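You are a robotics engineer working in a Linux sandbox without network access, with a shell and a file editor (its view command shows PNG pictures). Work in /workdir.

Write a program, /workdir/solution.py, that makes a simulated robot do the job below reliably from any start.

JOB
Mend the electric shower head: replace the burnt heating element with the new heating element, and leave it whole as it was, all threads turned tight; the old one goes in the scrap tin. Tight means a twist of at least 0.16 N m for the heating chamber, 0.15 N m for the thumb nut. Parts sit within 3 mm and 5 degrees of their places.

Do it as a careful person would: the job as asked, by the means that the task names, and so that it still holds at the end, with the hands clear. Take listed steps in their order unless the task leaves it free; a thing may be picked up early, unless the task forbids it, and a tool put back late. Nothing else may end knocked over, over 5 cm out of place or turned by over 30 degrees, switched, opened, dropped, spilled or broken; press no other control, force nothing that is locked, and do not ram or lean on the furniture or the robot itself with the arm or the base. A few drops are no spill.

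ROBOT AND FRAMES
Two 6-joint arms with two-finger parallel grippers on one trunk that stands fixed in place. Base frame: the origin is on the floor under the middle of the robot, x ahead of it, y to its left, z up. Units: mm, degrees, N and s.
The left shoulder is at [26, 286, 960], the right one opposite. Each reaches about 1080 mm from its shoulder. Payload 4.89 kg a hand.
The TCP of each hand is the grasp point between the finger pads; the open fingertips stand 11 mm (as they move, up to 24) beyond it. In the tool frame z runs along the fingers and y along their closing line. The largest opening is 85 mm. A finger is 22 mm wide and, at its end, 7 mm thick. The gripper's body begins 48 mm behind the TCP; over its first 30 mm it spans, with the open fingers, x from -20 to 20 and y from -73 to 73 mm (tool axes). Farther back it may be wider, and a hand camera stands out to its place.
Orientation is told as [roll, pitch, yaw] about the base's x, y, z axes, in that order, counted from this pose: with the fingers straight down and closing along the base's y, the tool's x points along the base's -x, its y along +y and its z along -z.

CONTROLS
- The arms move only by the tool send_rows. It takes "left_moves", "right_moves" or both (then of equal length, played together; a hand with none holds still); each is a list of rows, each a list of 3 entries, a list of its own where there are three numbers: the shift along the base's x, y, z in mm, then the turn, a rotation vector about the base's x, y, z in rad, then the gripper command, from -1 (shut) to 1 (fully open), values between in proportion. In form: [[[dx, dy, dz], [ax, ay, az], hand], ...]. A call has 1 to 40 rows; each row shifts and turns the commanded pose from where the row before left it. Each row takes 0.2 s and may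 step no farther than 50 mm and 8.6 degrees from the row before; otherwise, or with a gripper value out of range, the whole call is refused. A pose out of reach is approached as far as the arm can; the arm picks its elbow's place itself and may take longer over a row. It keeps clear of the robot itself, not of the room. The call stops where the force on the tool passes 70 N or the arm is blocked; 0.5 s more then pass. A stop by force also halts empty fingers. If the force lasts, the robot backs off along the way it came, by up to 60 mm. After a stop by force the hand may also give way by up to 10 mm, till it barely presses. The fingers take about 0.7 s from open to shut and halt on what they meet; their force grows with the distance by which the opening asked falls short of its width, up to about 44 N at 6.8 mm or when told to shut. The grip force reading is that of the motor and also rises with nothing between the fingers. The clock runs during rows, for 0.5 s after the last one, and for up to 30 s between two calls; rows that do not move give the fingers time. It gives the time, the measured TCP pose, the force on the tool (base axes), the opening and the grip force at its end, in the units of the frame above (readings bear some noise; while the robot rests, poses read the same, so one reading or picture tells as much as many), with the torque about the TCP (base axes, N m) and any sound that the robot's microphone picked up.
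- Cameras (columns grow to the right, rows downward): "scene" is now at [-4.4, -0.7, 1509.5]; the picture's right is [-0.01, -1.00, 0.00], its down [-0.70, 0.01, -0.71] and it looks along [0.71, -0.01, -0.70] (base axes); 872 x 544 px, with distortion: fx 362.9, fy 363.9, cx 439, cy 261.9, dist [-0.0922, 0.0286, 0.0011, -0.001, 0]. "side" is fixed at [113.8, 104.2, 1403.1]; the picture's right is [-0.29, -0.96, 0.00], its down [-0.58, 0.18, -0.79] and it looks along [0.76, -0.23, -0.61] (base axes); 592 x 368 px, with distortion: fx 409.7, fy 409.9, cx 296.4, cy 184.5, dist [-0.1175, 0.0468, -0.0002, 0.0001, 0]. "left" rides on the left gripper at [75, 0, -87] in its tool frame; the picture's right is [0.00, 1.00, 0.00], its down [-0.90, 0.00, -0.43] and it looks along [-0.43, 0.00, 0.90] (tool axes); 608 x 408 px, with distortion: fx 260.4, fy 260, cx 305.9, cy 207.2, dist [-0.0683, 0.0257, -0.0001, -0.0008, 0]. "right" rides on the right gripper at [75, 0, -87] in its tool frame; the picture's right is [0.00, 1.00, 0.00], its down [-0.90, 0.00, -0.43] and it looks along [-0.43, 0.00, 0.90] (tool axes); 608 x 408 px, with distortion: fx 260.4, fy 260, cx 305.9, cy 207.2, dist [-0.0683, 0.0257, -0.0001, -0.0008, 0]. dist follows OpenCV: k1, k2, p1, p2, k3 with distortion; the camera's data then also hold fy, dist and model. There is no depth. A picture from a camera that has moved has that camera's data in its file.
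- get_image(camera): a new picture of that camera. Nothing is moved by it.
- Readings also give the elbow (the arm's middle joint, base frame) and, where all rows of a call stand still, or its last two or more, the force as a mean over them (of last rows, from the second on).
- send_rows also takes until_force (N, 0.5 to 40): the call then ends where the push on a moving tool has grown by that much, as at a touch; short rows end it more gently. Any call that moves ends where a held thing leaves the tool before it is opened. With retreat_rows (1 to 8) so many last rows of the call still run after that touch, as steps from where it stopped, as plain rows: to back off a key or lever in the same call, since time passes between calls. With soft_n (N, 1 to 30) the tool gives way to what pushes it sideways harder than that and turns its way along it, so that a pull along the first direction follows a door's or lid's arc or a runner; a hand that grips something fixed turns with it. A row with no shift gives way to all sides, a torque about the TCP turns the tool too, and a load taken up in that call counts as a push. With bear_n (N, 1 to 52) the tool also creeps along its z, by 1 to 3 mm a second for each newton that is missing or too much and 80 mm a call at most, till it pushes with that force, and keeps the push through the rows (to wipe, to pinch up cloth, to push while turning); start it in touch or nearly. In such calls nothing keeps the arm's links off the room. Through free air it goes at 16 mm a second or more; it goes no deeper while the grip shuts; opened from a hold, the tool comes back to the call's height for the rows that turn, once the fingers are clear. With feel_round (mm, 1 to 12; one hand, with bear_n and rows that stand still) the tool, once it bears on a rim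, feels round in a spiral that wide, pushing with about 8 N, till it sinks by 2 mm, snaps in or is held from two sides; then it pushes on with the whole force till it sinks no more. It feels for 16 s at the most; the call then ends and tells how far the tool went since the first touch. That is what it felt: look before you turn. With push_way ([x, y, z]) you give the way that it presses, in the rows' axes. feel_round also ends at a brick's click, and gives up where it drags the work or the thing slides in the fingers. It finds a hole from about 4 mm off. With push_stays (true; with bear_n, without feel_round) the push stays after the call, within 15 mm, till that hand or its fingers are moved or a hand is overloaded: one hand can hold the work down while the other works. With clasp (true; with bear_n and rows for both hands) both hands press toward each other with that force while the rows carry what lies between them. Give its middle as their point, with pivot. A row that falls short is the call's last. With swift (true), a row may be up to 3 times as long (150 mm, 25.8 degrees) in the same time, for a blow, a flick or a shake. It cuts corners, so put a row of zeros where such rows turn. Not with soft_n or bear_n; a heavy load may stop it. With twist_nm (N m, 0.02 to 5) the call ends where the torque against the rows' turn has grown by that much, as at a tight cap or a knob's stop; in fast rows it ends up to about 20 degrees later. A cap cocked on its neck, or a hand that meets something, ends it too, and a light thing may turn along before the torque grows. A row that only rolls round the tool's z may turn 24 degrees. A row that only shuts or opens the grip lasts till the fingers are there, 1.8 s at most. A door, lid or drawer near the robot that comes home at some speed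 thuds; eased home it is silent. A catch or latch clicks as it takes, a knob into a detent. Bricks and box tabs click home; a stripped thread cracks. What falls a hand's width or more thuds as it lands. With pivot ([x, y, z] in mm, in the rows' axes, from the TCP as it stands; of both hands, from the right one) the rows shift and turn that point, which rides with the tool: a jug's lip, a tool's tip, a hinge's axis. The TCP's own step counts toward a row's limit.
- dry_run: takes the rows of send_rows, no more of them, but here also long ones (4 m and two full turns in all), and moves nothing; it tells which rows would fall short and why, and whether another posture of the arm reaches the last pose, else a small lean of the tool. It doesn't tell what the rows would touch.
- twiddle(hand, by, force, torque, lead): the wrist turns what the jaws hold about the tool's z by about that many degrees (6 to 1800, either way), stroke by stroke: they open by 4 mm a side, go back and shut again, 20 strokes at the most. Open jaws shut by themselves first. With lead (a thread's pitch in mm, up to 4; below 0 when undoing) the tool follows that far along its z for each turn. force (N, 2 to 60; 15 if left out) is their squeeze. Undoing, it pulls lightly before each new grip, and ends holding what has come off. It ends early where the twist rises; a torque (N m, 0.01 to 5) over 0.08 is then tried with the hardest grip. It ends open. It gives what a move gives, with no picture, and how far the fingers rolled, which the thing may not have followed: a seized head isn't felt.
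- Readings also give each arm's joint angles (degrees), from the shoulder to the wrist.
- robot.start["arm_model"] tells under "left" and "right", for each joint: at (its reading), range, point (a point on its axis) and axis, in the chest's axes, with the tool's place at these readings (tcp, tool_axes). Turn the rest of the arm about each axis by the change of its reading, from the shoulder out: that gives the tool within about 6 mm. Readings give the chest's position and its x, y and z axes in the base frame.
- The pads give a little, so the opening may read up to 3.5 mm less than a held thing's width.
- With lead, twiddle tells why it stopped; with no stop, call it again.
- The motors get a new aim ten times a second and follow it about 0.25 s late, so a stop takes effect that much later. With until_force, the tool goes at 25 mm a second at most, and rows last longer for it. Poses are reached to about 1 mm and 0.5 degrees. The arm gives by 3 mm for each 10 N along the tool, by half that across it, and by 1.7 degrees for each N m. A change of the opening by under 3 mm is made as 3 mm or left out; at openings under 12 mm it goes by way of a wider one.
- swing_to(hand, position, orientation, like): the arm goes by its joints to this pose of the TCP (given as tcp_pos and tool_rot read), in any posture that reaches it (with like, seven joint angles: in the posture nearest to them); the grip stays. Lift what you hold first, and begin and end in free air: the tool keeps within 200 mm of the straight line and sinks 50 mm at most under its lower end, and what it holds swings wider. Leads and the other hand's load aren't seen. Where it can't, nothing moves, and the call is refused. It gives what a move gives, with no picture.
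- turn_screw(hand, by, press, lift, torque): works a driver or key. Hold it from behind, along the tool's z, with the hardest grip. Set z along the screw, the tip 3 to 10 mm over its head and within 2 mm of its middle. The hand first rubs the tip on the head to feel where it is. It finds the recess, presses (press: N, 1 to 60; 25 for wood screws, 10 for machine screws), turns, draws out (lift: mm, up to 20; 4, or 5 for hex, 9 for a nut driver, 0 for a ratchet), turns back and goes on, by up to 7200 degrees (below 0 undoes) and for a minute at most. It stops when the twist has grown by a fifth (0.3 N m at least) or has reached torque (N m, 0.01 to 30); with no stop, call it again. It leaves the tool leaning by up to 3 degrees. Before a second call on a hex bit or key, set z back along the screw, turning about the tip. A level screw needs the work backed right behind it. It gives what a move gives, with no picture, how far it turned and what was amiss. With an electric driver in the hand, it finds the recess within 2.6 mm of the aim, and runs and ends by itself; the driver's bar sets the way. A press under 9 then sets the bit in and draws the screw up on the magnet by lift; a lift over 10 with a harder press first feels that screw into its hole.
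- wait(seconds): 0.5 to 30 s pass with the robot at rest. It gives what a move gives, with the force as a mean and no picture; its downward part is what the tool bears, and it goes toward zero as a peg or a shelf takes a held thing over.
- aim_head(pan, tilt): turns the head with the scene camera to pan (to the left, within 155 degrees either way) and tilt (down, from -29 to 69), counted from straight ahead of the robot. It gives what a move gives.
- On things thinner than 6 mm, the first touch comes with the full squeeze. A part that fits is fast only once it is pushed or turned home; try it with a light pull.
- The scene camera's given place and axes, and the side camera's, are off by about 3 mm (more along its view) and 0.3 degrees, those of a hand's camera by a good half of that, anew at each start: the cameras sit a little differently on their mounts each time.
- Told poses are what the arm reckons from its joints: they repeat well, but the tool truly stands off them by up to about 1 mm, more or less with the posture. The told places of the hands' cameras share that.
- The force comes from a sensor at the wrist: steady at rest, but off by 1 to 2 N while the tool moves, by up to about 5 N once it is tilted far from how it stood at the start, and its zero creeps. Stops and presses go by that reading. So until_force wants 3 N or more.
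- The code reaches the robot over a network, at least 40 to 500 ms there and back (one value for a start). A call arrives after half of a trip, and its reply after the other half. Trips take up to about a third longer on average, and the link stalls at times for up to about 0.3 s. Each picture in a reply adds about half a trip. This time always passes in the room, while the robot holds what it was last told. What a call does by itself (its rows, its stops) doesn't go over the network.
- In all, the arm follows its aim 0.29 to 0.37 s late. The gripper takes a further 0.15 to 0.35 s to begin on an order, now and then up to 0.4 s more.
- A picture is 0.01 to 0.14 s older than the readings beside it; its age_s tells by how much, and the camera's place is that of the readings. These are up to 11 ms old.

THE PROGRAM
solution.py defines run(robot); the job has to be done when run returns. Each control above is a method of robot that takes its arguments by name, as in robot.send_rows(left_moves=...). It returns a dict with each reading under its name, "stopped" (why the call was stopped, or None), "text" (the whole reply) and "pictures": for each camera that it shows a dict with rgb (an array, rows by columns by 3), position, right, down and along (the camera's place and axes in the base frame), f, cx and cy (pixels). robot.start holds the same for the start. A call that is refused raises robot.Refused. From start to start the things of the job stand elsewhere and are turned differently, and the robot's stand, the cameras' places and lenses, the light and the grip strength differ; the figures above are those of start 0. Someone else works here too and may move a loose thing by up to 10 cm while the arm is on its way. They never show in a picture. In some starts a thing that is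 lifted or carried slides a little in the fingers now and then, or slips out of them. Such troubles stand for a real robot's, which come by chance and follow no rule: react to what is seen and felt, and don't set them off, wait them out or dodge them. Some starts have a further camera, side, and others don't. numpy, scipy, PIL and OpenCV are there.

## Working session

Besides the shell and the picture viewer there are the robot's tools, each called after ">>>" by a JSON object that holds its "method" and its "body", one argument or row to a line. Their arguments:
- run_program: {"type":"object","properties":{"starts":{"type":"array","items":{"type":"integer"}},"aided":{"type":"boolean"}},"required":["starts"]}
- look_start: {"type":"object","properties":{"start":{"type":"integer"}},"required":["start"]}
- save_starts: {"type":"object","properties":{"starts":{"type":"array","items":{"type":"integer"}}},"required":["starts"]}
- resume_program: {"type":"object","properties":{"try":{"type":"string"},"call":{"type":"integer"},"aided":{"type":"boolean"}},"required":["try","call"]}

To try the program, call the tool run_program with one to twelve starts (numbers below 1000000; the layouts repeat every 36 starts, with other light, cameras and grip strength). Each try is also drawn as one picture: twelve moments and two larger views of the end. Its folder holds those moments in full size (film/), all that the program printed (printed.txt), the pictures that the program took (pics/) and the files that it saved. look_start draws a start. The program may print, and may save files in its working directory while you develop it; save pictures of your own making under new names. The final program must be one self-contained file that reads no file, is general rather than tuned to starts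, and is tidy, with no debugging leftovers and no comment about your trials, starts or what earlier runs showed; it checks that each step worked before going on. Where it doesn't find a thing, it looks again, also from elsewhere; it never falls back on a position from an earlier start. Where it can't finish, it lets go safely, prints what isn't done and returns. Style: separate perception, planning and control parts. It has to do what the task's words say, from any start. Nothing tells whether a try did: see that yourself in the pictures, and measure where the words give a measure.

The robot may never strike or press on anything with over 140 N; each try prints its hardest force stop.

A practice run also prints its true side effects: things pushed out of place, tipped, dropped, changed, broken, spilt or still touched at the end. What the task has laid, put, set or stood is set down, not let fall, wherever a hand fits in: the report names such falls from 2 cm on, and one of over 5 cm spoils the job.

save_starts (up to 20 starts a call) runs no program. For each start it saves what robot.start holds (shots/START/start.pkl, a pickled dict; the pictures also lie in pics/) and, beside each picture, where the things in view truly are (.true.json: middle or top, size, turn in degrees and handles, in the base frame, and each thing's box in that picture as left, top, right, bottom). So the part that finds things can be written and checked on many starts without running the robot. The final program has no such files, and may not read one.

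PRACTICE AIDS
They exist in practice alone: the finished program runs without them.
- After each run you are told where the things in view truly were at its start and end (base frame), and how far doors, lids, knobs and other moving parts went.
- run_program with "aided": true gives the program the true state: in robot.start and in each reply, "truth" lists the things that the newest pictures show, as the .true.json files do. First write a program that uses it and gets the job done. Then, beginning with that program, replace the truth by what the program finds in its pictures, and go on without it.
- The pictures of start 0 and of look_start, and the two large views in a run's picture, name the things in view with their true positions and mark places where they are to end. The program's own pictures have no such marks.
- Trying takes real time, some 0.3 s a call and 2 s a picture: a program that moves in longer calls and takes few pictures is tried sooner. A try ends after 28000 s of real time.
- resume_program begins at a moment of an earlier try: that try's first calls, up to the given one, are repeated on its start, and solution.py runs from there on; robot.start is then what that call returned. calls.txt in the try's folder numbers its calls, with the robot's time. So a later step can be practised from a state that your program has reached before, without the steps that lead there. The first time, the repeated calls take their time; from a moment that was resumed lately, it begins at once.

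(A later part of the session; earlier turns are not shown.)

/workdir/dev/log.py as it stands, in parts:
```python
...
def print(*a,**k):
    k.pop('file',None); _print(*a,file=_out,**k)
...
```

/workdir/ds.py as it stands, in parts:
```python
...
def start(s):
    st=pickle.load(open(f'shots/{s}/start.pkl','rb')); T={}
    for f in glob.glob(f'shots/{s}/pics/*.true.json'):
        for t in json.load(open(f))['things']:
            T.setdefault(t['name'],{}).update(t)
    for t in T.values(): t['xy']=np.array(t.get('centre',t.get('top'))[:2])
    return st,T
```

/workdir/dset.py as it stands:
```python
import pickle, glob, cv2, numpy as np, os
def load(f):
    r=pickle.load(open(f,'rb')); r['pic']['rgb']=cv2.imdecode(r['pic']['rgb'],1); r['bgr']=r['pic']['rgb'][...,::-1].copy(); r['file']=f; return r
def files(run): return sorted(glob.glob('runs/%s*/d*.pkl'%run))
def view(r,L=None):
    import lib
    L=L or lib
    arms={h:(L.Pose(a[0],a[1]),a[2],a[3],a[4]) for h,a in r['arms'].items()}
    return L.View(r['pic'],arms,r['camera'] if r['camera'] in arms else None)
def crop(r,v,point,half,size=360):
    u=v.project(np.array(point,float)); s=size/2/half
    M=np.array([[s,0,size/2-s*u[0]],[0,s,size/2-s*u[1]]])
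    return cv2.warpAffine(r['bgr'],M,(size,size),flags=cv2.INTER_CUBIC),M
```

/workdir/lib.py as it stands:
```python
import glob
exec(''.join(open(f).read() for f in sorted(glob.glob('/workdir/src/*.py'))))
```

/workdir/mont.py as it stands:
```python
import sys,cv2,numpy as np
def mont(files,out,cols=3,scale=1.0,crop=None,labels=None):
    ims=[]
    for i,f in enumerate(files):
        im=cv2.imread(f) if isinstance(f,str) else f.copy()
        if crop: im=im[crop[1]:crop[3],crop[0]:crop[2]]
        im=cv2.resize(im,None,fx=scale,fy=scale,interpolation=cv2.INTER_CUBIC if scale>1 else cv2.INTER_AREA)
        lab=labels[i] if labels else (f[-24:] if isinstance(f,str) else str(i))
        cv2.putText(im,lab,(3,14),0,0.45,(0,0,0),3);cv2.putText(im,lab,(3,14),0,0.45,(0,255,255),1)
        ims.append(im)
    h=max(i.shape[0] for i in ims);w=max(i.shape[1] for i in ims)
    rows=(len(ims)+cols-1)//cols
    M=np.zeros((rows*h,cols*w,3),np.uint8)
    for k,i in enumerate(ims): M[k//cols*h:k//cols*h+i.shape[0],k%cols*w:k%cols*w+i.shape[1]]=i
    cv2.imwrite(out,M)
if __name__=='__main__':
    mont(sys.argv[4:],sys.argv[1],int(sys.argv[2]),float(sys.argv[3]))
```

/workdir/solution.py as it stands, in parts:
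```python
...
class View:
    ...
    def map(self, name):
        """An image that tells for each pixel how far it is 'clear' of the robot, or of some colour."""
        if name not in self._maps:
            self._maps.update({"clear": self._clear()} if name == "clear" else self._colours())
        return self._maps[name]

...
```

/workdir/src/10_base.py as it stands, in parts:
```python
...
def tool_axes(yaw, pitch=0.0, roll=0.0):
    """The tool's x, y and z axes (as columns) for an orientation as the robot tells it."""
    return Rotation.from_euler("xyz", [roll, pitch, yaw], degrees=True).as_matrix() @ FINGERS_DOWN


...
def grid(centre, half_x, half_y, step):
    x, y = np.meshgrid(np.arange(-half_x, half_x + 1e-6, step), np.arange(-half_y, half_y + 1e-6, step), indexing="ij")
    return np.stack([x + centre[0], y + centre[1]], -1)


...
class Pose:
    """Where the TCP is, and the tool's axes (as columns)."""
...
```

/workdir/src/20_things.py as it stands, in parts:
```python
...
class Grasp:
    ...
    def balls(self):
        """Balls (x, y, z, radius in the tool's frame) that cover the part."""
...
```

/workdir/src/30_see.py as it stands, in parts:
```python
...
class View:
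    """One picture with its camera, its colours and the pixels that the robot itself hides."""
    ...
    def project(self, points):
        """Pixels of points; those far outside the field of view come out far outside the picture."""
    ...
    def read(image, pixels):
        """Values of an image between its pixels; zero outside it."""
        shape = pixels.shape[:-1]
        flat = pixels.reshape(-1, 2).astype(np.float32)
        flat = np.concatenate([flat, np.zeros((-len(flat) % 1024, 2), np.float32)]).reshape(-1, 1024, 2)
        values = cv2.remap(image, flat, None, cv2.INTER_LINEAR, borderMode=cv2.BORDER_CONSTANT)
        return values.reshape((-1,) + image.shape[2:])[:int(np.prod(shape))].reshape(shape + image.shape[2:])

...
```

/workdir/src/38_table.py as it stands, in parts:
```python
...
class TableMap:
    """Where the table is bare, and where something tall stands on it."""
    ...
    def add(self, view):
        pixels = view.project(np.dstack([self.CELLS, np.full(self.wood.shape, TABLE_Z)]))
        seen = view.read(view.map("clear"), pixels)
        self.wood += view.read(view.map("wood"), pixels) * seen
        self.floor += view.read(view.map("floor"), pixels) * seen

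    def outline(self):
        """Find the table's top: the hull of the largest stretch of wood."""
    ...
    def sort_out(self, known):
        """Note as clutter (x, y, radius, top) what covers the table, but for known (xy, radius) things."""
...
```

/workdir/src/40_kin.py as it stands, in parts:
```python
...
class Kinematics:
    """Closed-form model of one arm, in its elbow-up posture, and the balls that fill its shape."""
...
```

View /workdir/v/m1.png

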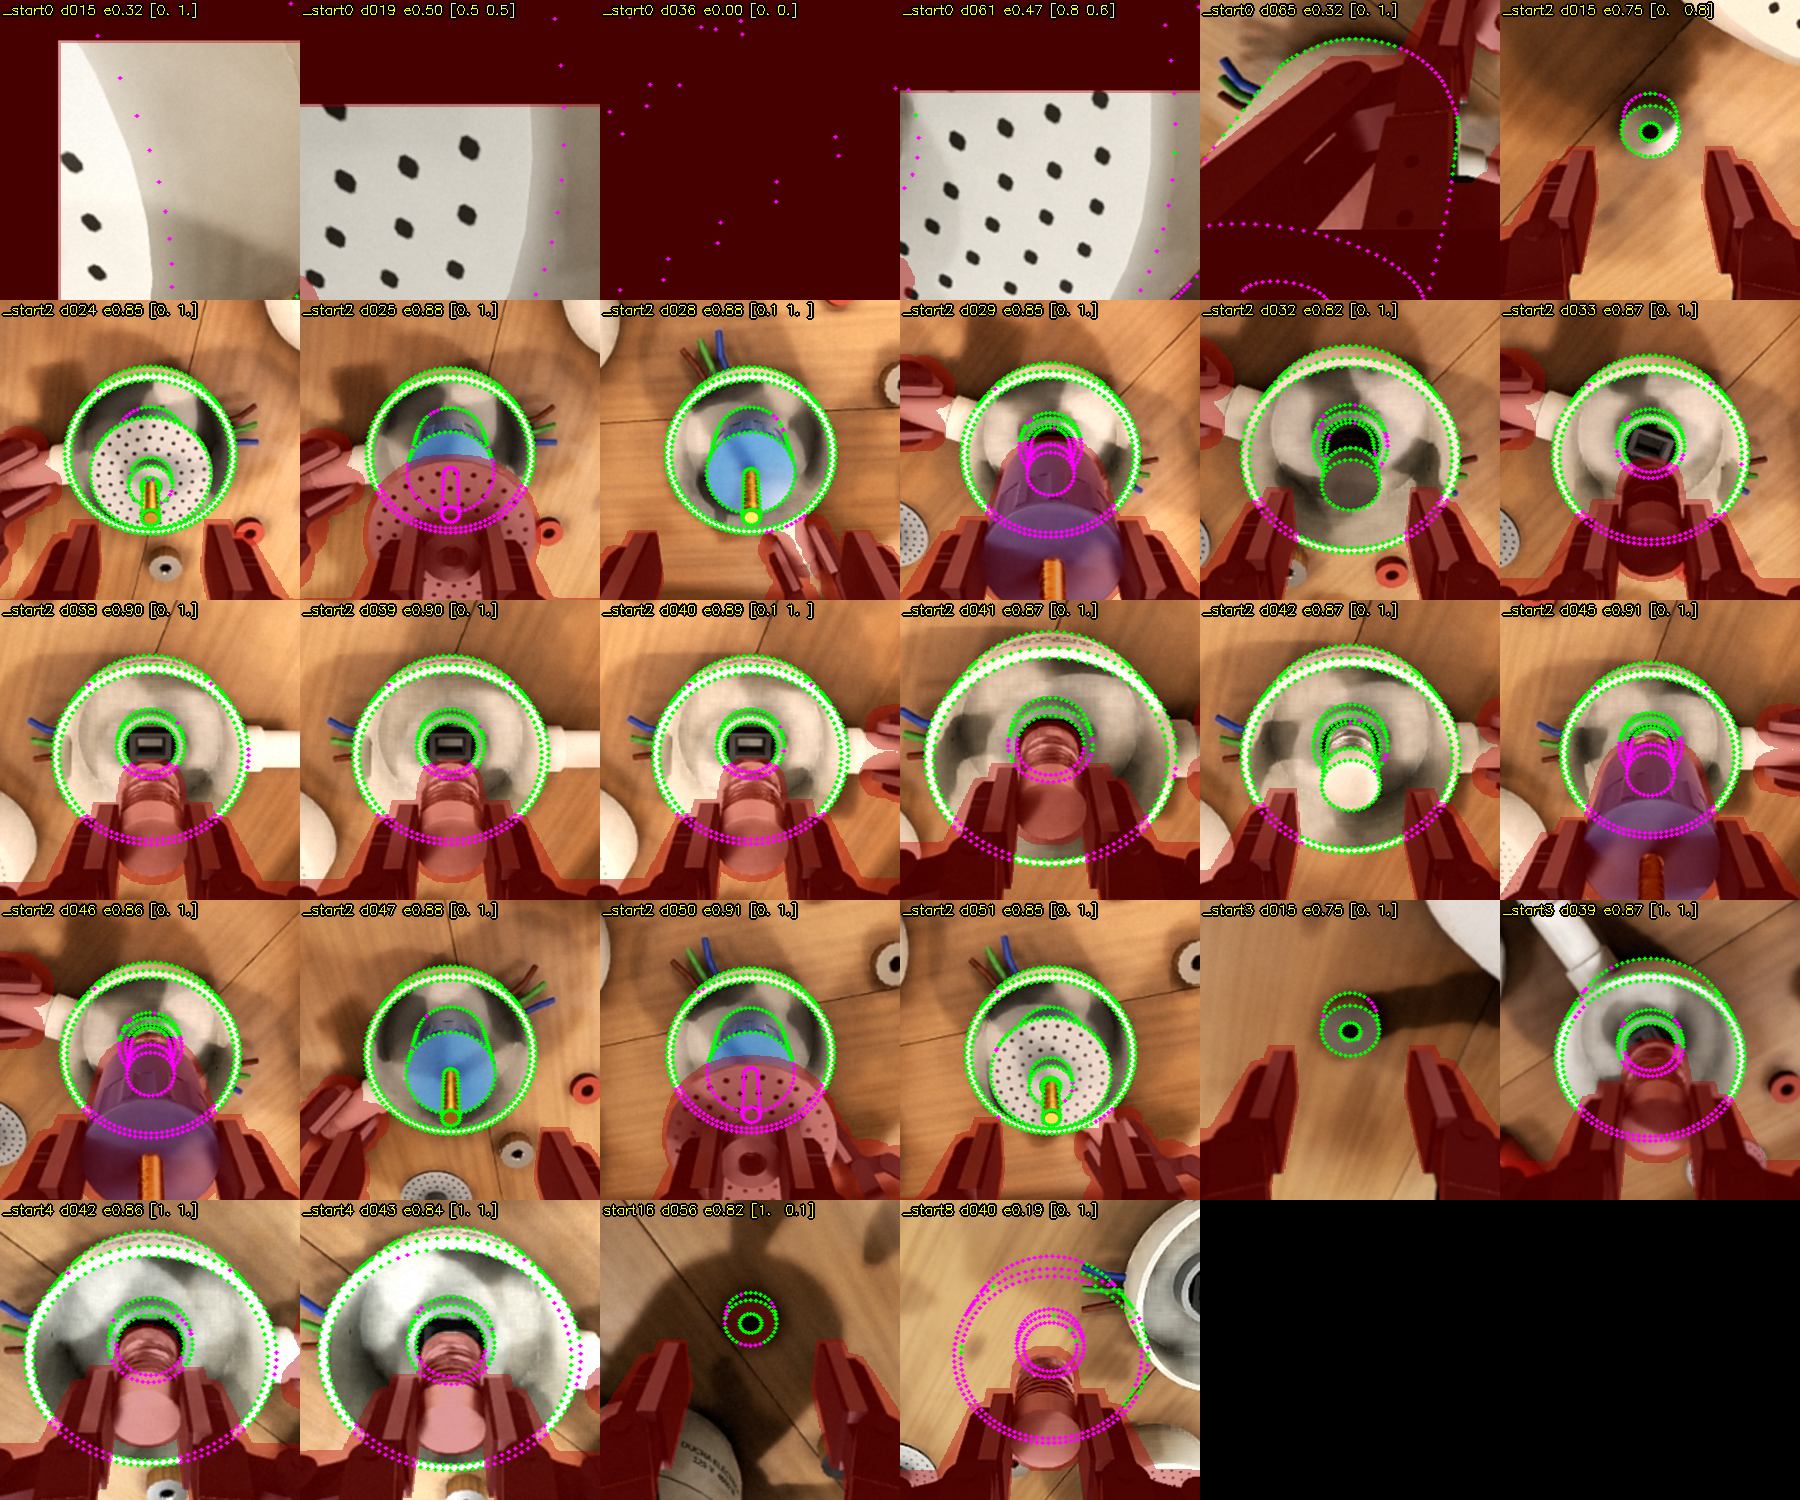

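>>> {"method": "save_starts", "body": {
  "starts": [100,101,102,103,104,105,106,107,108,109,110,111,112,113,114,115,116,117,118,119]
}}

```text
shots/100: start.pkl, pics/000_scene.true.json, pics/000_right.true.json, pics/000_left.true.json, pics/000_side.true.json
shots/101: start.pkl, pics/000_scene.true.json, pics/000_right.true.json, pics/000_left.true.json, pics/000_side.true.json
shots/102: start.pkl, pics/000_scene.true.json, pics/000_right.true.json, pics/000_left.true.json, pics/000_side.true.json
shots/103: start.pkl, pics/000_scene.true.json, pics/000_right.true.json, pics/000_left.true.json, pics/000_side.true.json
shots/104: start.pkl, pics/000_scene.true.json, pics/000_right.true.json, pics/000_left.true.json, pics/000_side.true.json
shots/105: start.pkl, pics/000_scene.true.json, pics/000_right.true.json, pics/000_left.true.json, pics/000_side.true.json
shots/106: start.pkl, pics/000_scene.true.json, pics/000_right.true.json, pics/000_left.true.json, pics/000_side.true.json
shots/107: start.pkl, pics/000_scene.true.json, pics/000_right.true.json, pics/000_left.true.json, pics/000_side.true.json
shots/108: start.pkl, pics/000_scene.true.json, pics/000_right.true.json, pics/000_left.true.json, pics/000_side.true.json
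shots/109: start.pkl, pics/000_scene.true.json, pics/000_right.true.json, pics/000_left.true.json, pics/000_side.true.json
shots/110: start.pkl, pics/000_scene.true.json, pics/000_right.true.json, pics/000_left.true.json, pics/000_side.true.json
shots/111: start.pkl, pics/000_scene.true.json, pics/000_right.true.json, pics/000_left.true.json, pics/000_side.true.json
shots/112: start.pkl, pics/000_scene.true.json, pics/000_right.true.json, pics/000_left.true.json, pics/000_side.true.json
shots/113: start.pkl, pics/000_scene.true.json, pics/000_right.true.json, pics/000_left.true.json, pics/000_side.true.json
shots/114: start.pkl, pics/000_scene.true.json, pics/000_right.true.json, pics/000_left.true.json, pics/000_side.true.json
shots/115: start.pkl, pics/000_scene.true.json, pics/000_right.true.json, pics/000_left.true.json, pics/000_side.true.json
shots/116: start.pkl, pics/000_scene.true.json, pics/000_right.true.json, pics/000_left.true.json, pics/000_side.true.json
shots/117: start.pkl, pics/000_scene.true.json, pics/000_right.true.json, pics/000_left.true.json, pics/000_side.true.json
shots/118: start.pkl, pics/000_scene.true.json, pics/000_right.true.json, pics/000_left.true.json, pics/000_side.true.json
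shots/119: start.pkl, pics/000_scene.true.json, pics/000_right.true.json, pics/000_left.true.json, pics/000_side.true.json
```

>>> {"method": "save_starts", "body": {
  "starts": [120,121,122,123,124,125,126,127,128,129,130,131,132,133,134,135,136,137,138,139]
}}

```text
shots/120: start.pkl, pics/000_scene.true.json, pics/000_right.true.json, pics/000_left.true.json, pics/000_side.true.json
shots/121: start.pkl, pics/000_scene.true.json, pics/000_right.true.json, pics/000_left.true.json, pics/000_side.true.json
shots/122: start.pkl, pics/000_scene.true.json, pics/000_right.true.json, pics/000_left.true.json, pics/000_side.true.json
shots/123: start.pkl, pics/000_scene.true.json, pics/000_right.true.json, pics/000_left.true.json, pics/000_side.true.json
shots/124: start.pkl, pics/000_scene.true.json, pics/000_right.true.json, pics/000_left.true.json, pics/000_side.true.json
shots/125: start.pkl, pics/000_scene.true.json, pics/000_right.true.json, pics/000_left.true.json, pics/000_side.true.json
shots/126: start.pkl, pics/000_scene.true.json, pics/000_right.true.json, pics/000_left.true.json, pics/000_side.true.json
shots/127: start.pkl, pics/000_scene.true.json, pics/000_right.true.json, pics/000_left.true.json, pics/000_side.true.json
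shots/128: start.pkl, pics/000_scene.true.json, pics/000_right.true.json, pics/000_left.true.json, pics/000_side.true.json
shots/129: start.pkl, pics/000_scene.true.json, pics/000_right.true.json, pics/000_left.true.json, pics/000_side.true.json
shots/130: start.pkl, pics/000_scene.true.json, pics/000_right.true.json, pics/000_left.true.json, pics/000_side.true.json
shots/131: start.pkl, pics/000_scene.true.json, pics/000_right.true.json, pics/000_left.true.json, pics/000_side.true.json
shots/132: start.pkl, pics/000_scene.true.json, pics/000_right.true.json, pics/000_left.true.json, pics/000_side.true.json
shots/133: start.pkl, pics/000_scene.true.json, pics/000_right.true.json, pics/000_left.true.json, pics/000_side.true.json
shots/134: start.pkl, pics/000_scene.true.json, pics/000_right.true.json, pics/000_left.true.json, pics/000_side.true.json
shots/135: start.pkl, pics/000_scene.true.json, pics/000_right.true.json, pics/000_left.true.json, pics/000_side.true.json
shots/136: start.pkl, pics/000_scene.true.json, pics/000_right.true.json, pics/000_left.true.json, pics/000_side.true.json
shots/137: start.pkl, pics/000_scene.true.json, pics/000_right.true.json, pics/000_left.true.json, pics/000_side.true.json
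shots/138: start.pkl, pics/000_scene.true.json, pics/000_right.true.json, pics/000_left.true.json, pics/000_side.true.json
shots/139: start.pkl, pics/000_scene.true.json, pics/000_right.true.json, pics/000_left.true.json, pics/000_side.true.json
```

>>> {"method": "save_starts", "body": {
  "starts": [140,141,142,143,144,145,146,147,148,149,150,151,152,153,154,155,156,157,158,159]
}}

```text
shots/140: start.pkl, pics/000_scene.true.json, pics/000_right.true.json, pics/000_left.true.json, pics/000_side.true.json
shots/141: start.pkl, pics/000_scene.true.json, pics/000_right.true.json, pics/000_left.true.json, pics/000_side.true.json
shots/142: start.pkl, pics/000_scene.true.json, pics/000_right.true.json, pics/000_left.true.json, pics/000_side.true.json
shots/143: start.pkl, pics/000_scene.true.json, pics/000_right.true.json, pics/000_left.true.json, pics/000_side.true.json
shots/144: start.pkl, pics/000_scene.true.json, pics/000_right.true.json, pics/000_left.true.json, pics/000_side.true.json
shots/145: start.pkl, pics/000_scene.true.json, pics/000_right.true.json, pics/000_left.true.json, pics/000_side.true.json
shots/146: start.pkl, pics/000_scene.true.json, pics/000_right.true.json, pics/000_left.true.json, pics/000_side.true.json
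shots/147: start.pkl, pics/000_scene.true.json, pics/000_right.true.json, pics/000_left.true.json, pics/000_side.true.json
shots/148: start.pkl, pics/000_scene.true.json, pics/000_right.true.json, pics/000_left.true.json, pics/000_side.true.json
shots/149: start.pkl, pics/000_scene.true.json, pics/000_right.true.json, pics/000_left.true.json, pics/000_side.true.json
shots/150: start.pkl, pics/000_scene.true.json, pics/000_right.true.json, pics/000_left.true.json, pics/000_side.true.json
shots/151: start.pkl, pics/000_scene.true.json, pics/000_right.true.json, pics/000_left.true.json, pics/000_side.true.json
shots/152: start.pkl, pics/000_scene.true.json, pics/000_right.true.json, pics/000_left.true.json, pics/000_side.true.json
shots/153: start.pkl, pics/000_scene.true.json, pics/000_right.true.json, pics/000_left.true.json, pics/000_side.true.json
shots/154: start.pkl, pics/000_scene.true.json, pics/000_right.true.json, pics/000_left.true.json, pics/000_side.true.json
shots/155: start.pkl, pics/000_scene.true.json, pics/000_right.true.json, pics/000_left.true.json, pics/000_side.true.json
shots/156: start.pkl, pics/000_scene.true.json, pics/000_right.true.json, pics/000_left.true.json, pics/000_side.true.json
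shots/157: start.pkl, pics/000_scene.true.json, pics/000_right.true.json, pics/000_left.true.json, pics/000_side.true.json
shots/158: start.pkl, pics/000_scene.true.json, pics/000_right.true.json, pics/000_left.true.json, pics/000_side.true.json
shots/159: start.pkl, pics/000_scene.true.json, pics/000_right.true.json, pics/000_left.true.json, pics/000_side.true.json
```

```bash
cd /workdir && cat t_sv.py ds.py
```

```text
import sys,time,ds,glob
exec(''.join(open(f).read() for f in sorted(glob.glob('src/[1-4]*.py'))))
from mont import mont
def views(st):
    arms={}
    for h in('left','right'):
        p=np.array(st[h+'_tcp_pos']);R=tool_axes(*st[h+'_tool_rot'][::-1]);w=st[h+'_gripper_width']
        c,r=Kinematics(st,h).balls(p,R,w); arms[h]=(Pose(p,R),w,c[0],r)
    return [View(st['pictures'][c],arms,c if c in arms else None) for c in('scene','left','right')]
if __name__=='__main__':
  ims=[]
  for s in map(int,sys.argv[1:]):
    st,T=ds.start(s); t0=time.time(); V=views(st); M=TableMap()
    for v in V: M.add(v)
    M.outline(); line=''; known=[]
    for n,pat,r in(('spray face',HEAD_PATTERN,115),('spares block',SPARE_PATTERN,55),('scrap tin',TIN_PATTERN,85)):
        f=likely_places(V,pat,M.places())
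        line+=' | '+n[:6]+' '+' '.join('%.2f:%.0f'%(a,distance(b,T[n]['xy'])) for a,b in f)
        known.append((T[n]['xy'],r))
    M.sort_out(known)
    print(s,'%.1fs'%(time.time()-t0),line)
    im=np.dstack([M.bare*90+M.top*60,np.clip(M.room,0,255),M.top*0]).astype(np.uint8)
    for x,y,r,t in M.clutter: im[int((x-200)/5),int((y+1150)/5),2]=255 if t>900 else 130
    ims.append(im[::-1,::-1])
  mont(ims[:20],'v/a.png',4,1.0,labels=sys.argv[1:])
  mont([(v.rgb[...,::-1]*255*(.5+.5*v.map('clear')[...,None])+60*(1-v.map('clear')[...,None])*[0,1,0]).astype(np.uint8) for v in V],'v/b.png',3,.7)
import pickle,json,glob,numpy as np
def start(s):
    st=pickle.load(open(f'shots/{s}/start.pkl','rb')); T={}
    for f in glob.glob(f'shots/{s}/pics/*.true.json'):
        for t in json.load(open(f))['things']:
            T.setdefault(t['name'],{}).update(t)
    for t in T.values(): t['xy']=np.array(t.get('centre',t.get('top'))[:2])
    return st,T
```

```bash
cd /workdir && ls shots | wc -l && cat src/35_find.py | head -60 && cat > t_sv.py <<'E'
import sys,time,ds,glob,os
from lib import *
from mont import mont
def views(st):
    arms={}
    for h in('left','right'):
        p=np.array(st[h+'_tcp_pos']);R=tool_axes(*st[h+'_tool_rot'][::-1]);w=st[h+'_gripper_width']
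        c,r=Kinematics(st,h).balls(p,R,w); arms[h]=(Pose(p,R),w,c[0],r)
    return [View(st['pictures'][c],arms,c if c in arms else None) for c in('scene','left','right')]
STARTS=sorted(int(s) for s in os.listdir('shots'))
if __name__=='__main__':
  ims=[];lab=[];H=[]
  for s in STARTS:
    st,T=ds.start(s); V=views(st); M=TableMap()
    for v in V: M.add(v)
    M.outline()
    M.sort_out([(T[n]['xy'],r) for n,r in(('spray face',125),('spares block',65),('scrap tin',100)) if n in T])
    im=np.dstack([M.bare*90+M.top*60,np.clip(M.room,0,255),M.top*0]).astype(np.uint8)
    for x,y,r,t in M.clutter: im[int((x-200)/5),int((y+1150)/5),2]=255 if t>900 else 130
    ims.append(im[::-1,::-1]); lab.append(str(s))
    for v in V:
        P=np.insert(grid(T['spray face']['xy'],150,150,10).reshape(-1,2),2,740,axis=1); u=v.project(P); ok=v.read(v.map('clear'),u)>.99
        if ok.sum()>200:
            hsv=cv2.cvtColor(v.read(v.rgb,u)[ok][None].astype(np.float32),cv2.COLOR_RGB2HSV)[0]; H.append([s,*np.median(hsv,0),v.read(v.map('wood'),u)[ok].mean()])
  mont(ims,'v/a.png',8,.6,labels=lab)
  H=np.array(H); print(np.percentile(H[:,1:],[0,2,10,50,90,98,100],axis=0).round(2)); print(H[np.argsort(H[:,4])[:8]].round(2))
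E
time python3 t_sv.py
```

```text
96


def normals_of(ends):
    """Unit normals of strokes that are given by the pixels of their ends."""
    normals = (ends[:, 1] - ends[:, 0])[:, ::-1] * (1, -1)
    return normals / np.maximum(np.linalg.norm(normals, axis=1, keepdims=True), 1e-9)


def edge_scores(views, shape, pose, shifts):
    """For each shift of a pose, the share of the shape's edges that the views bear out."""
    total, seen, count = np.zeros(len(shifts)), np.zeros(len(shifts)), 1
    for view in views:
        strokes = pose.point(shape.strokes(view, pose))
        x, y = normals_of(view.project(strokes)).T
        pixels = view.project(strokes.mean(1) + shifts[:, None])
        clear = view.read(view.map("clear"), pixels)
        total += (clear * np.sum(view.read(view.map("slant"), pixels) * np.stack([x * x - y * y, 2 * x * y], 1), -1)).sum(1)
        seen += clear.sum(1)
        count = max(count, len(strokes))
    return total / np.maximum(seen, 0.35 * count)


def fit_edges(views, shape, place, guess, spread, reaches=(2.5, 1.5)):
    """The values, near a guess, for which the shape's edges lie best on those seen; place(values, view) is its pose."""
    values = guess = np.array(guess, float)
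    for reach in reaches:
        seen = []
        for view in views:
            pose = place(values, view)
            strokes = shape.strokes(view, pose)
            ends = view.project(pose.point(strokes))
            normals = normals_of(ends)
            offsets, plain = view.edges_near(ends.mean(1), normals, reach)
            seen.append((view, strokes.mean(1), ends.mean(1) + normals * offsets[:, None], normals * plain[:, None]))

        def misfit(trial):
            misses = [np.sum((view.project(place(trial, view).point(points)) - pixels) * normals, 1)
                      for view, points, pixels, normals in seen]
            misses = np.concatenate(misses) / 0.4
            return np.concatenate([misses / (1 + misses ** 2) ** 0.4, (trial - guess) / spread])

        values = least_squares(misfit, values, x_scale=spread, xtol=1e-6, ftol=1e-5).x
    return values


def colour_scores(views, shape, places):
    """For each place on the table, how well the colours there fit the shape, from 0 to 1."""
    scores = np.ones(len(places))
    for colour, points, least, full in shape.colours:
        total, seen = np.zeros(len(places)), np.zeros(len(places))
        for view in views:
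            pixels = view.project(np.insert(places, 2, TABLE_Z, axis=1)[:, None] + points)
            clear = view.read(view.map("clear"), pixels)
            total += (view.read(view.map(colour), pixels) * clear).sum(1)
            seen += clear.sum(1)
        scores *= ramp(total / np.maximum(seen, 0.4 * len(points)), least, full)
    return scores


def likely_places(views, shape, places, count=5):
[[2.412e+01 0.000e+00 4.900e-01 2.000e-02]
 [2.598e+01 2.900e-01 5.400e-01 6.100e-01]
 [2.794e+01 3.500e-01 6.400e-01 6.800e-01]
 [3.109e+01 4.600e-01 7.800e-01 7.800e-01]
 [3.467e+01 5.400e-01 9.000e-01 9.000e-01]
 [3.765e+01 5.900e-01 9.900e-01 9.600e-01]
 [6.000e+01 6.100e-01 1.000e+00 9.800e-01]]
[[1.080e+02 6.000e+01 0.000e+00 1.000e+00 2.000e-02]
 [1.450e+02 5.589e+01 2.700e-01 1.000e+00 2.300e-01]
 [1.000e+01 4.414e+01 3.200e-01 1.000e+00 5.100e-01]
 [1.300e+02 2.810e+01 4.300e-01 8.200e-01 5.200e-01]
 [2.200e+01 3.440e+01 3.500e-01 8.500e-01 5.800e-01]
 [2.100e+01 3.146e+01 4.200e-01 8.100e-01 6.100e-01]
 [1.380e+02 3.424e+01 2.700e-01 6.800e-01 6.200e-01]
 [1.370e+02 2.412e+01 5.500e-01 8.100e-01 6.200e-01]]
real	0m8.062s
user	0m7.590s
sys	0m0.520s
```

View /workdir/v/a.png

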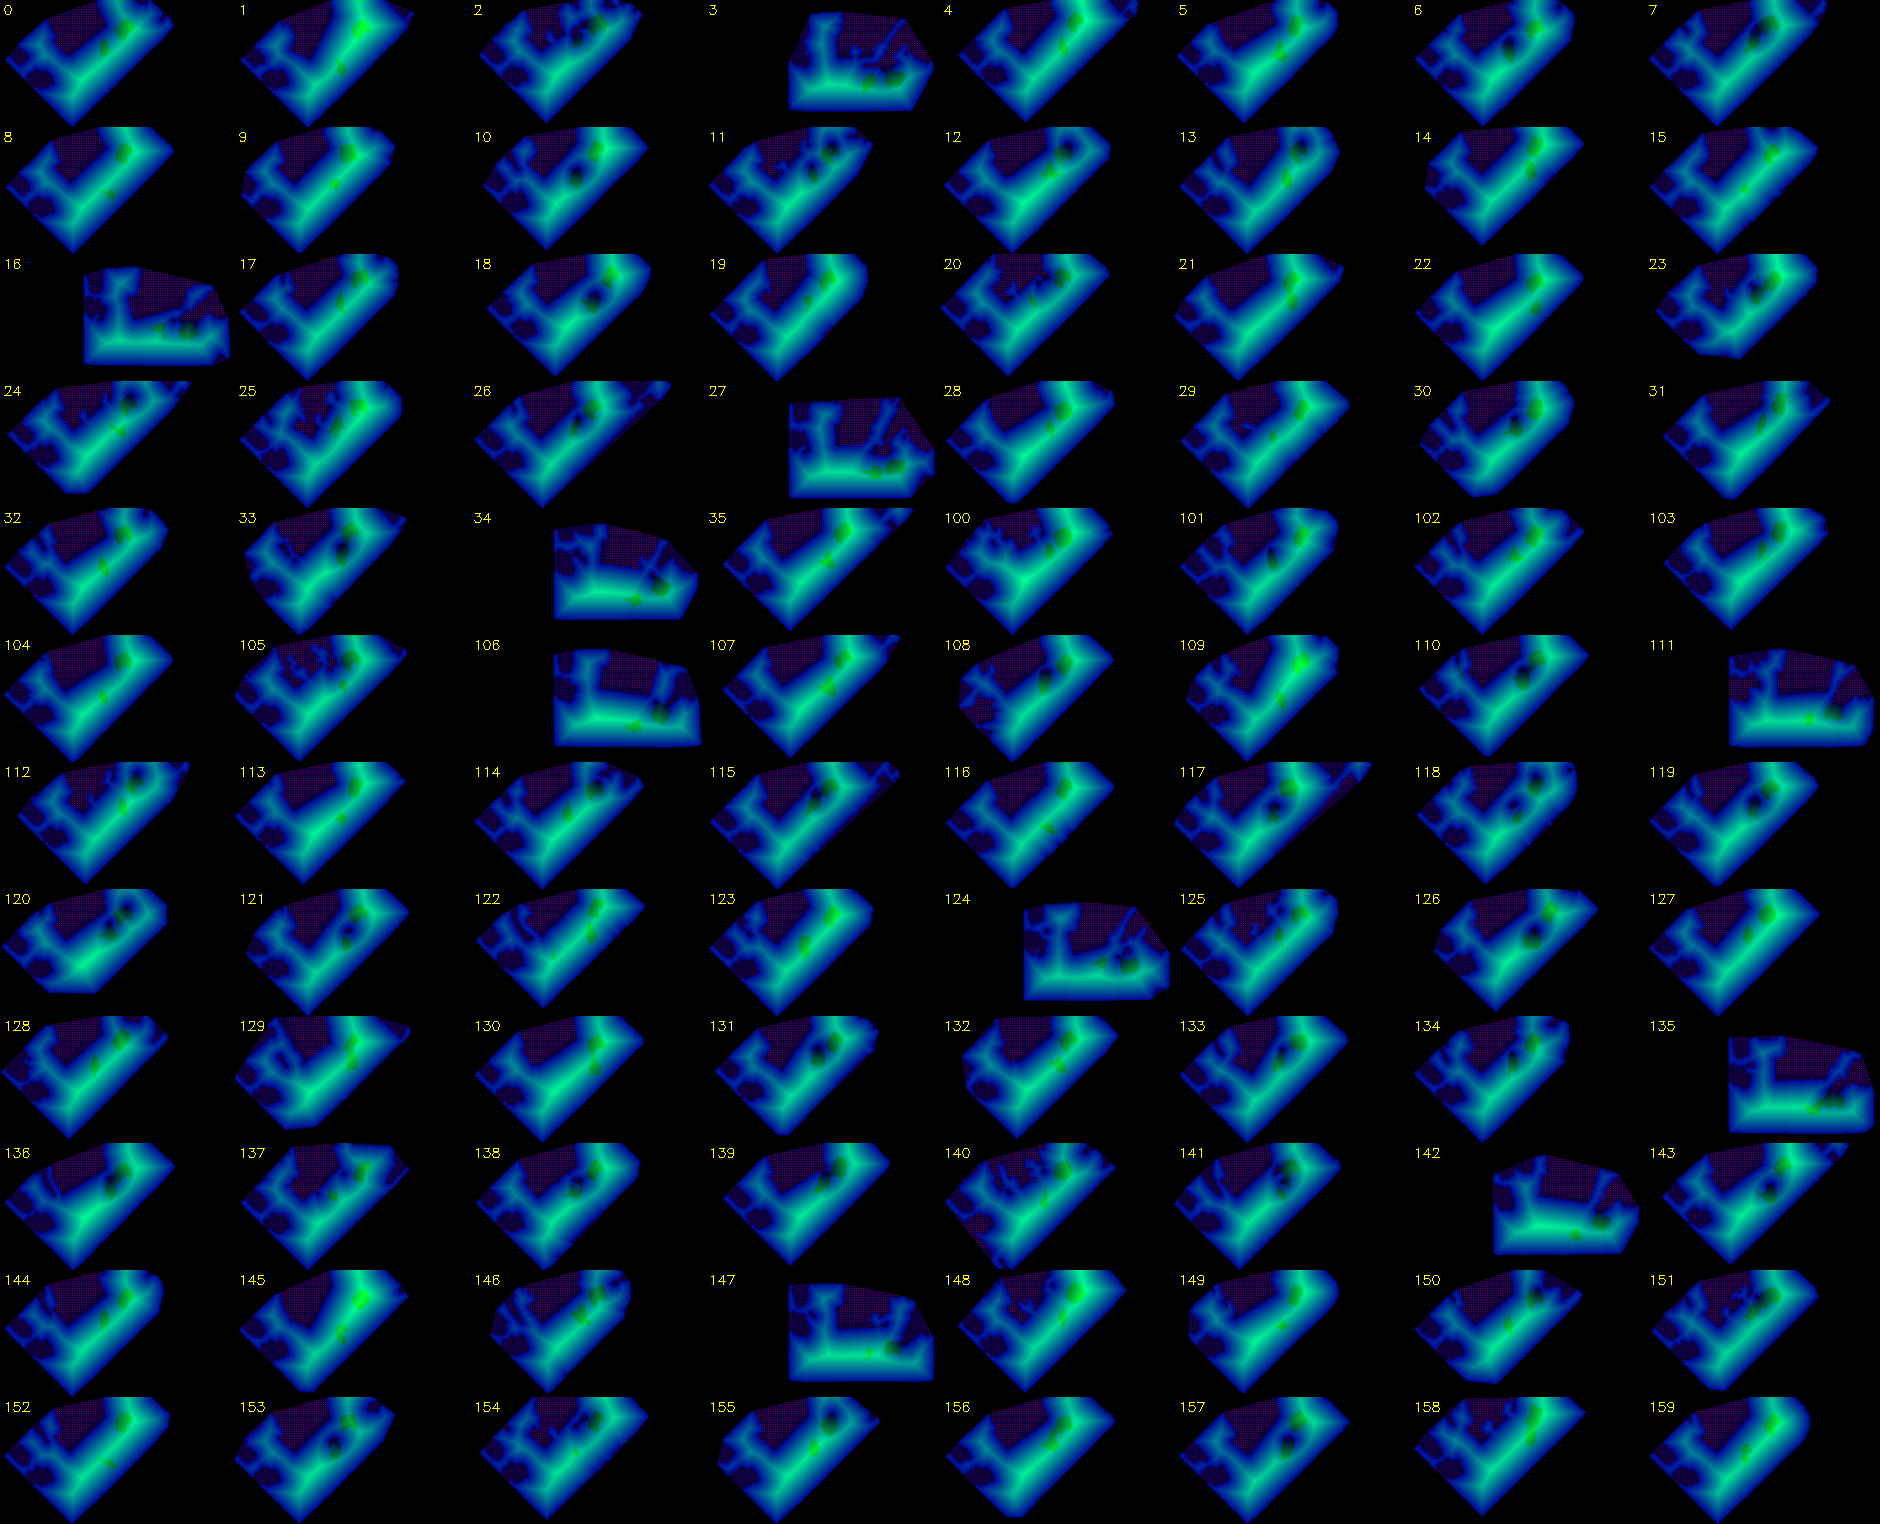

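```bash
cd /workdir && python3 - <<'E'
from mont import mont
fs=[f'shots/{s}/pics/000_{c}.png' for s in (108,145,10,137,138,130) for c in ('scene','left','right')]
import cv2
mont([cv2.resize(cv2.imread(f),(450,290),interpolation=cv2.INTER_AREA) for f in fs],'v/b.png',3,1,labels=[f[6:] for f in fs])
E
```

```text
(no output)
```

View /workdir/v/b.png

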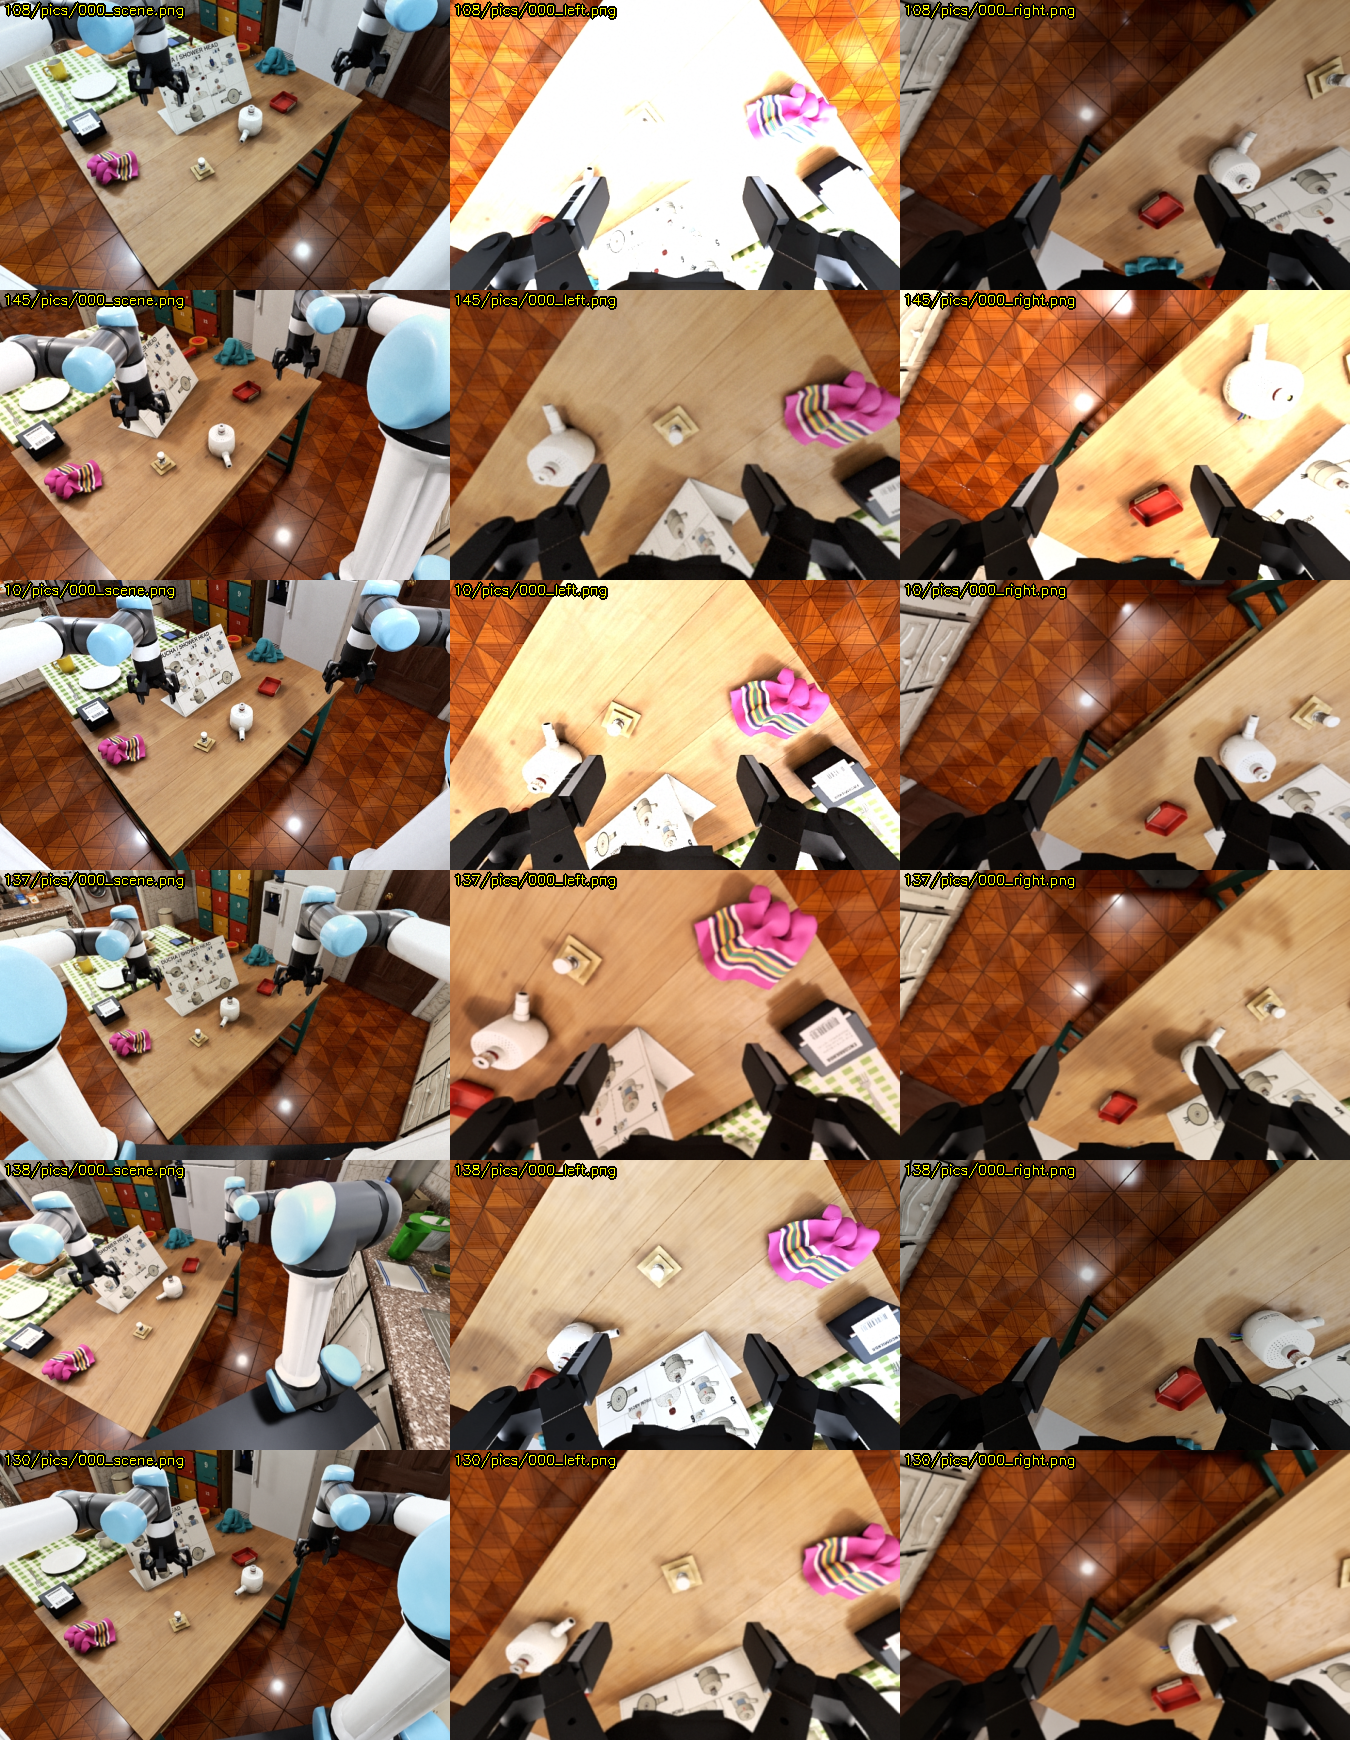

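```bash
cd /workdir && cat > t_g.py <<'E'
from t_sv import *
from dset import load
rows=[]
for s in STARTS:
    st,T=ds.start(s)
    rows.append([s]+[f(st['pictures'][c]['rgb']) for c in('scene','left','right') for f in (lambda a:a.mean(),lambda a:(a.min(2)>248).mean()*100)])
R=np.array(rows); np.set_printoptions(suppress=True,linewidth=150)
print(np.percentile(R[:,1:],[0,10,50,90,100],axis=0).round())
for c in (2,4,6): print(R[np.argsort(-R[:,c])[:6]][:,[0,c-1,c]].round().tolist())
print({k:v for k,v in st['pictures']['right'].items() if k!='rgb'})
for run in sorted(glob.glob('runs/016_start*')):
    m=[]
    for f in sorted(glob.glob(run+'/d*.pkl'))[:30]:
        r=load(f)
        if r['camera']=='right': m.append(int(r['bgr'].mean()))
    print(run[-7:],m)
E
python3 t_g.py
```

```text
[[ 91.   0.  89.   0.  80.   0.]
 [107.   0. 107.   0.  89.   0.]
 [119.   2. 125.   1. 102.   0.]
 [133.   5. 144.   3. 117.   1.]
 [145.   9. 196.  50. 141.   8.]]
[[11.0, 141.0, 9.0], [155.0, 122.0, 7.0], [140.0, 145.0, 7.0], [110.0, 133.0, 6.0], [131.0, 127.0, 6.0], [113.0, 138.0, 6.0]]
[[108.0, 196.0, 50.0], [113.0, 160.0, 8.0], [10.0, 156.0, 7.0], [101.0, 161.0, 6.0], [138.0, 148.0, 6.0], [22.0, 144.0, 6.0]]
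[[145.0, 141.0, 8.0], [26.0, 127.0, 5.0], [4.0, 117.0, 4.0], [121.0, 121.0, 4.0], [15.0, 115.0, 4.0], [139.0, 117.0, 3.0]]
{'position': array([ 498.5, -323.3, 1102.3]), 'right': array([ 0.0008,  1.    , -0.0025]), 'down': array([0.9031, 0.0004, 0.4294]), 'along': array([ 0.4294, -0.0026, -0.9031]), 'f': 260.4, 'cx': 305.9, 'cy': 207.2, 'fy': 260.0, 'dist': array([-0.0683,  0.0257, -0.0001, -0.0008,  0.    ]), 'model': 'radial', 'age_s': 0.017}
start10 [97, 126, 127, 128, 136, 127, 127, 116, 112, 131, 128, 113, 116, 112, 119, 117, 124, 122, 119, 120, 109, 117, 112, 108, 112, 123, 120]
start11 [98, 128, 115, 121, 120, 130, 116, 109, 99, 109, 105, 94, 103, 111, 90, 93, 102, 106, 104, 107, 100, 93, 109, 107, 101, 111, 131]
start12 [89, 128, 143, 130, 133, 137, 147, 139, 124, 129, 119, 104, 123, 123, 101, 110, 109, 130, 125, 129, 117, 117, 132, 128, 118, 120, 123]
start13 [92, 114, 126, 118, 128, 122, 127, 118, 107, 124, 98, 99, 103, 104, 109, 95, 120, 112, 118, 106]
start14 [106, 118, 119, 129, 131, 126, 129, 106, 107, 129, 122, 126, 106, 106, 105, 96, 113, 115, 121, 147, 121, 108, 122, 111, 110, 127, 126]
start15 [114, 146, 149, 153, 161, 153, 137, 127, 134, 161, 123, 115, 143, 144, 124, 117, 134, 123, 141, 134, 124, 115, 143, 148, 126, 143, 126]
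start16 [110, 118, 113, 125, 128, 103, 124, 97, 102, 109, 97, 89, 90, 86, 116, 105, 108, 105, 115, 108, 95, 96, 66, 83, 97, 112, 83]
start17 [105, 137, 127, 125, 120, 130, 129, 126, 131, 139, 107, 112, 109, 104, 95, 101, 108, 116, 100, 108, 111, 106, 99, 101, 104, 121, 121]
_start6 [90, 117, 114, 113, 117, 114, 116, 105, 103, 116, 119, 105, 111, 110, 103, 104, 106, 115, 106, 101, 113, 112, 91, 93, 106, 110, 107]
_start7 [103, 135, 126, 132, 120, 117, 105, 97, 100, 129, 90, 90, 88, 96, 104, 101, 114, 111, 120, 118, 101, 114, 106, 108, 114, 109, 95]
_start8 [94, 96, 121, 124, 118, 122, 118, 115, 96, 108, 105, 105, 114, 110, 82, 87, 107, 96, 105, 109, 104, 94, 109, 110, 111, 95, 96]
_start9 [95, 110, 128, 117, 129, 129, 129, 116, 116, 128, 102, 106, 113, 121, 93, 94, 113, 104, 123, 106, 102, 104, 94, 104, 110, 114, 79]
```

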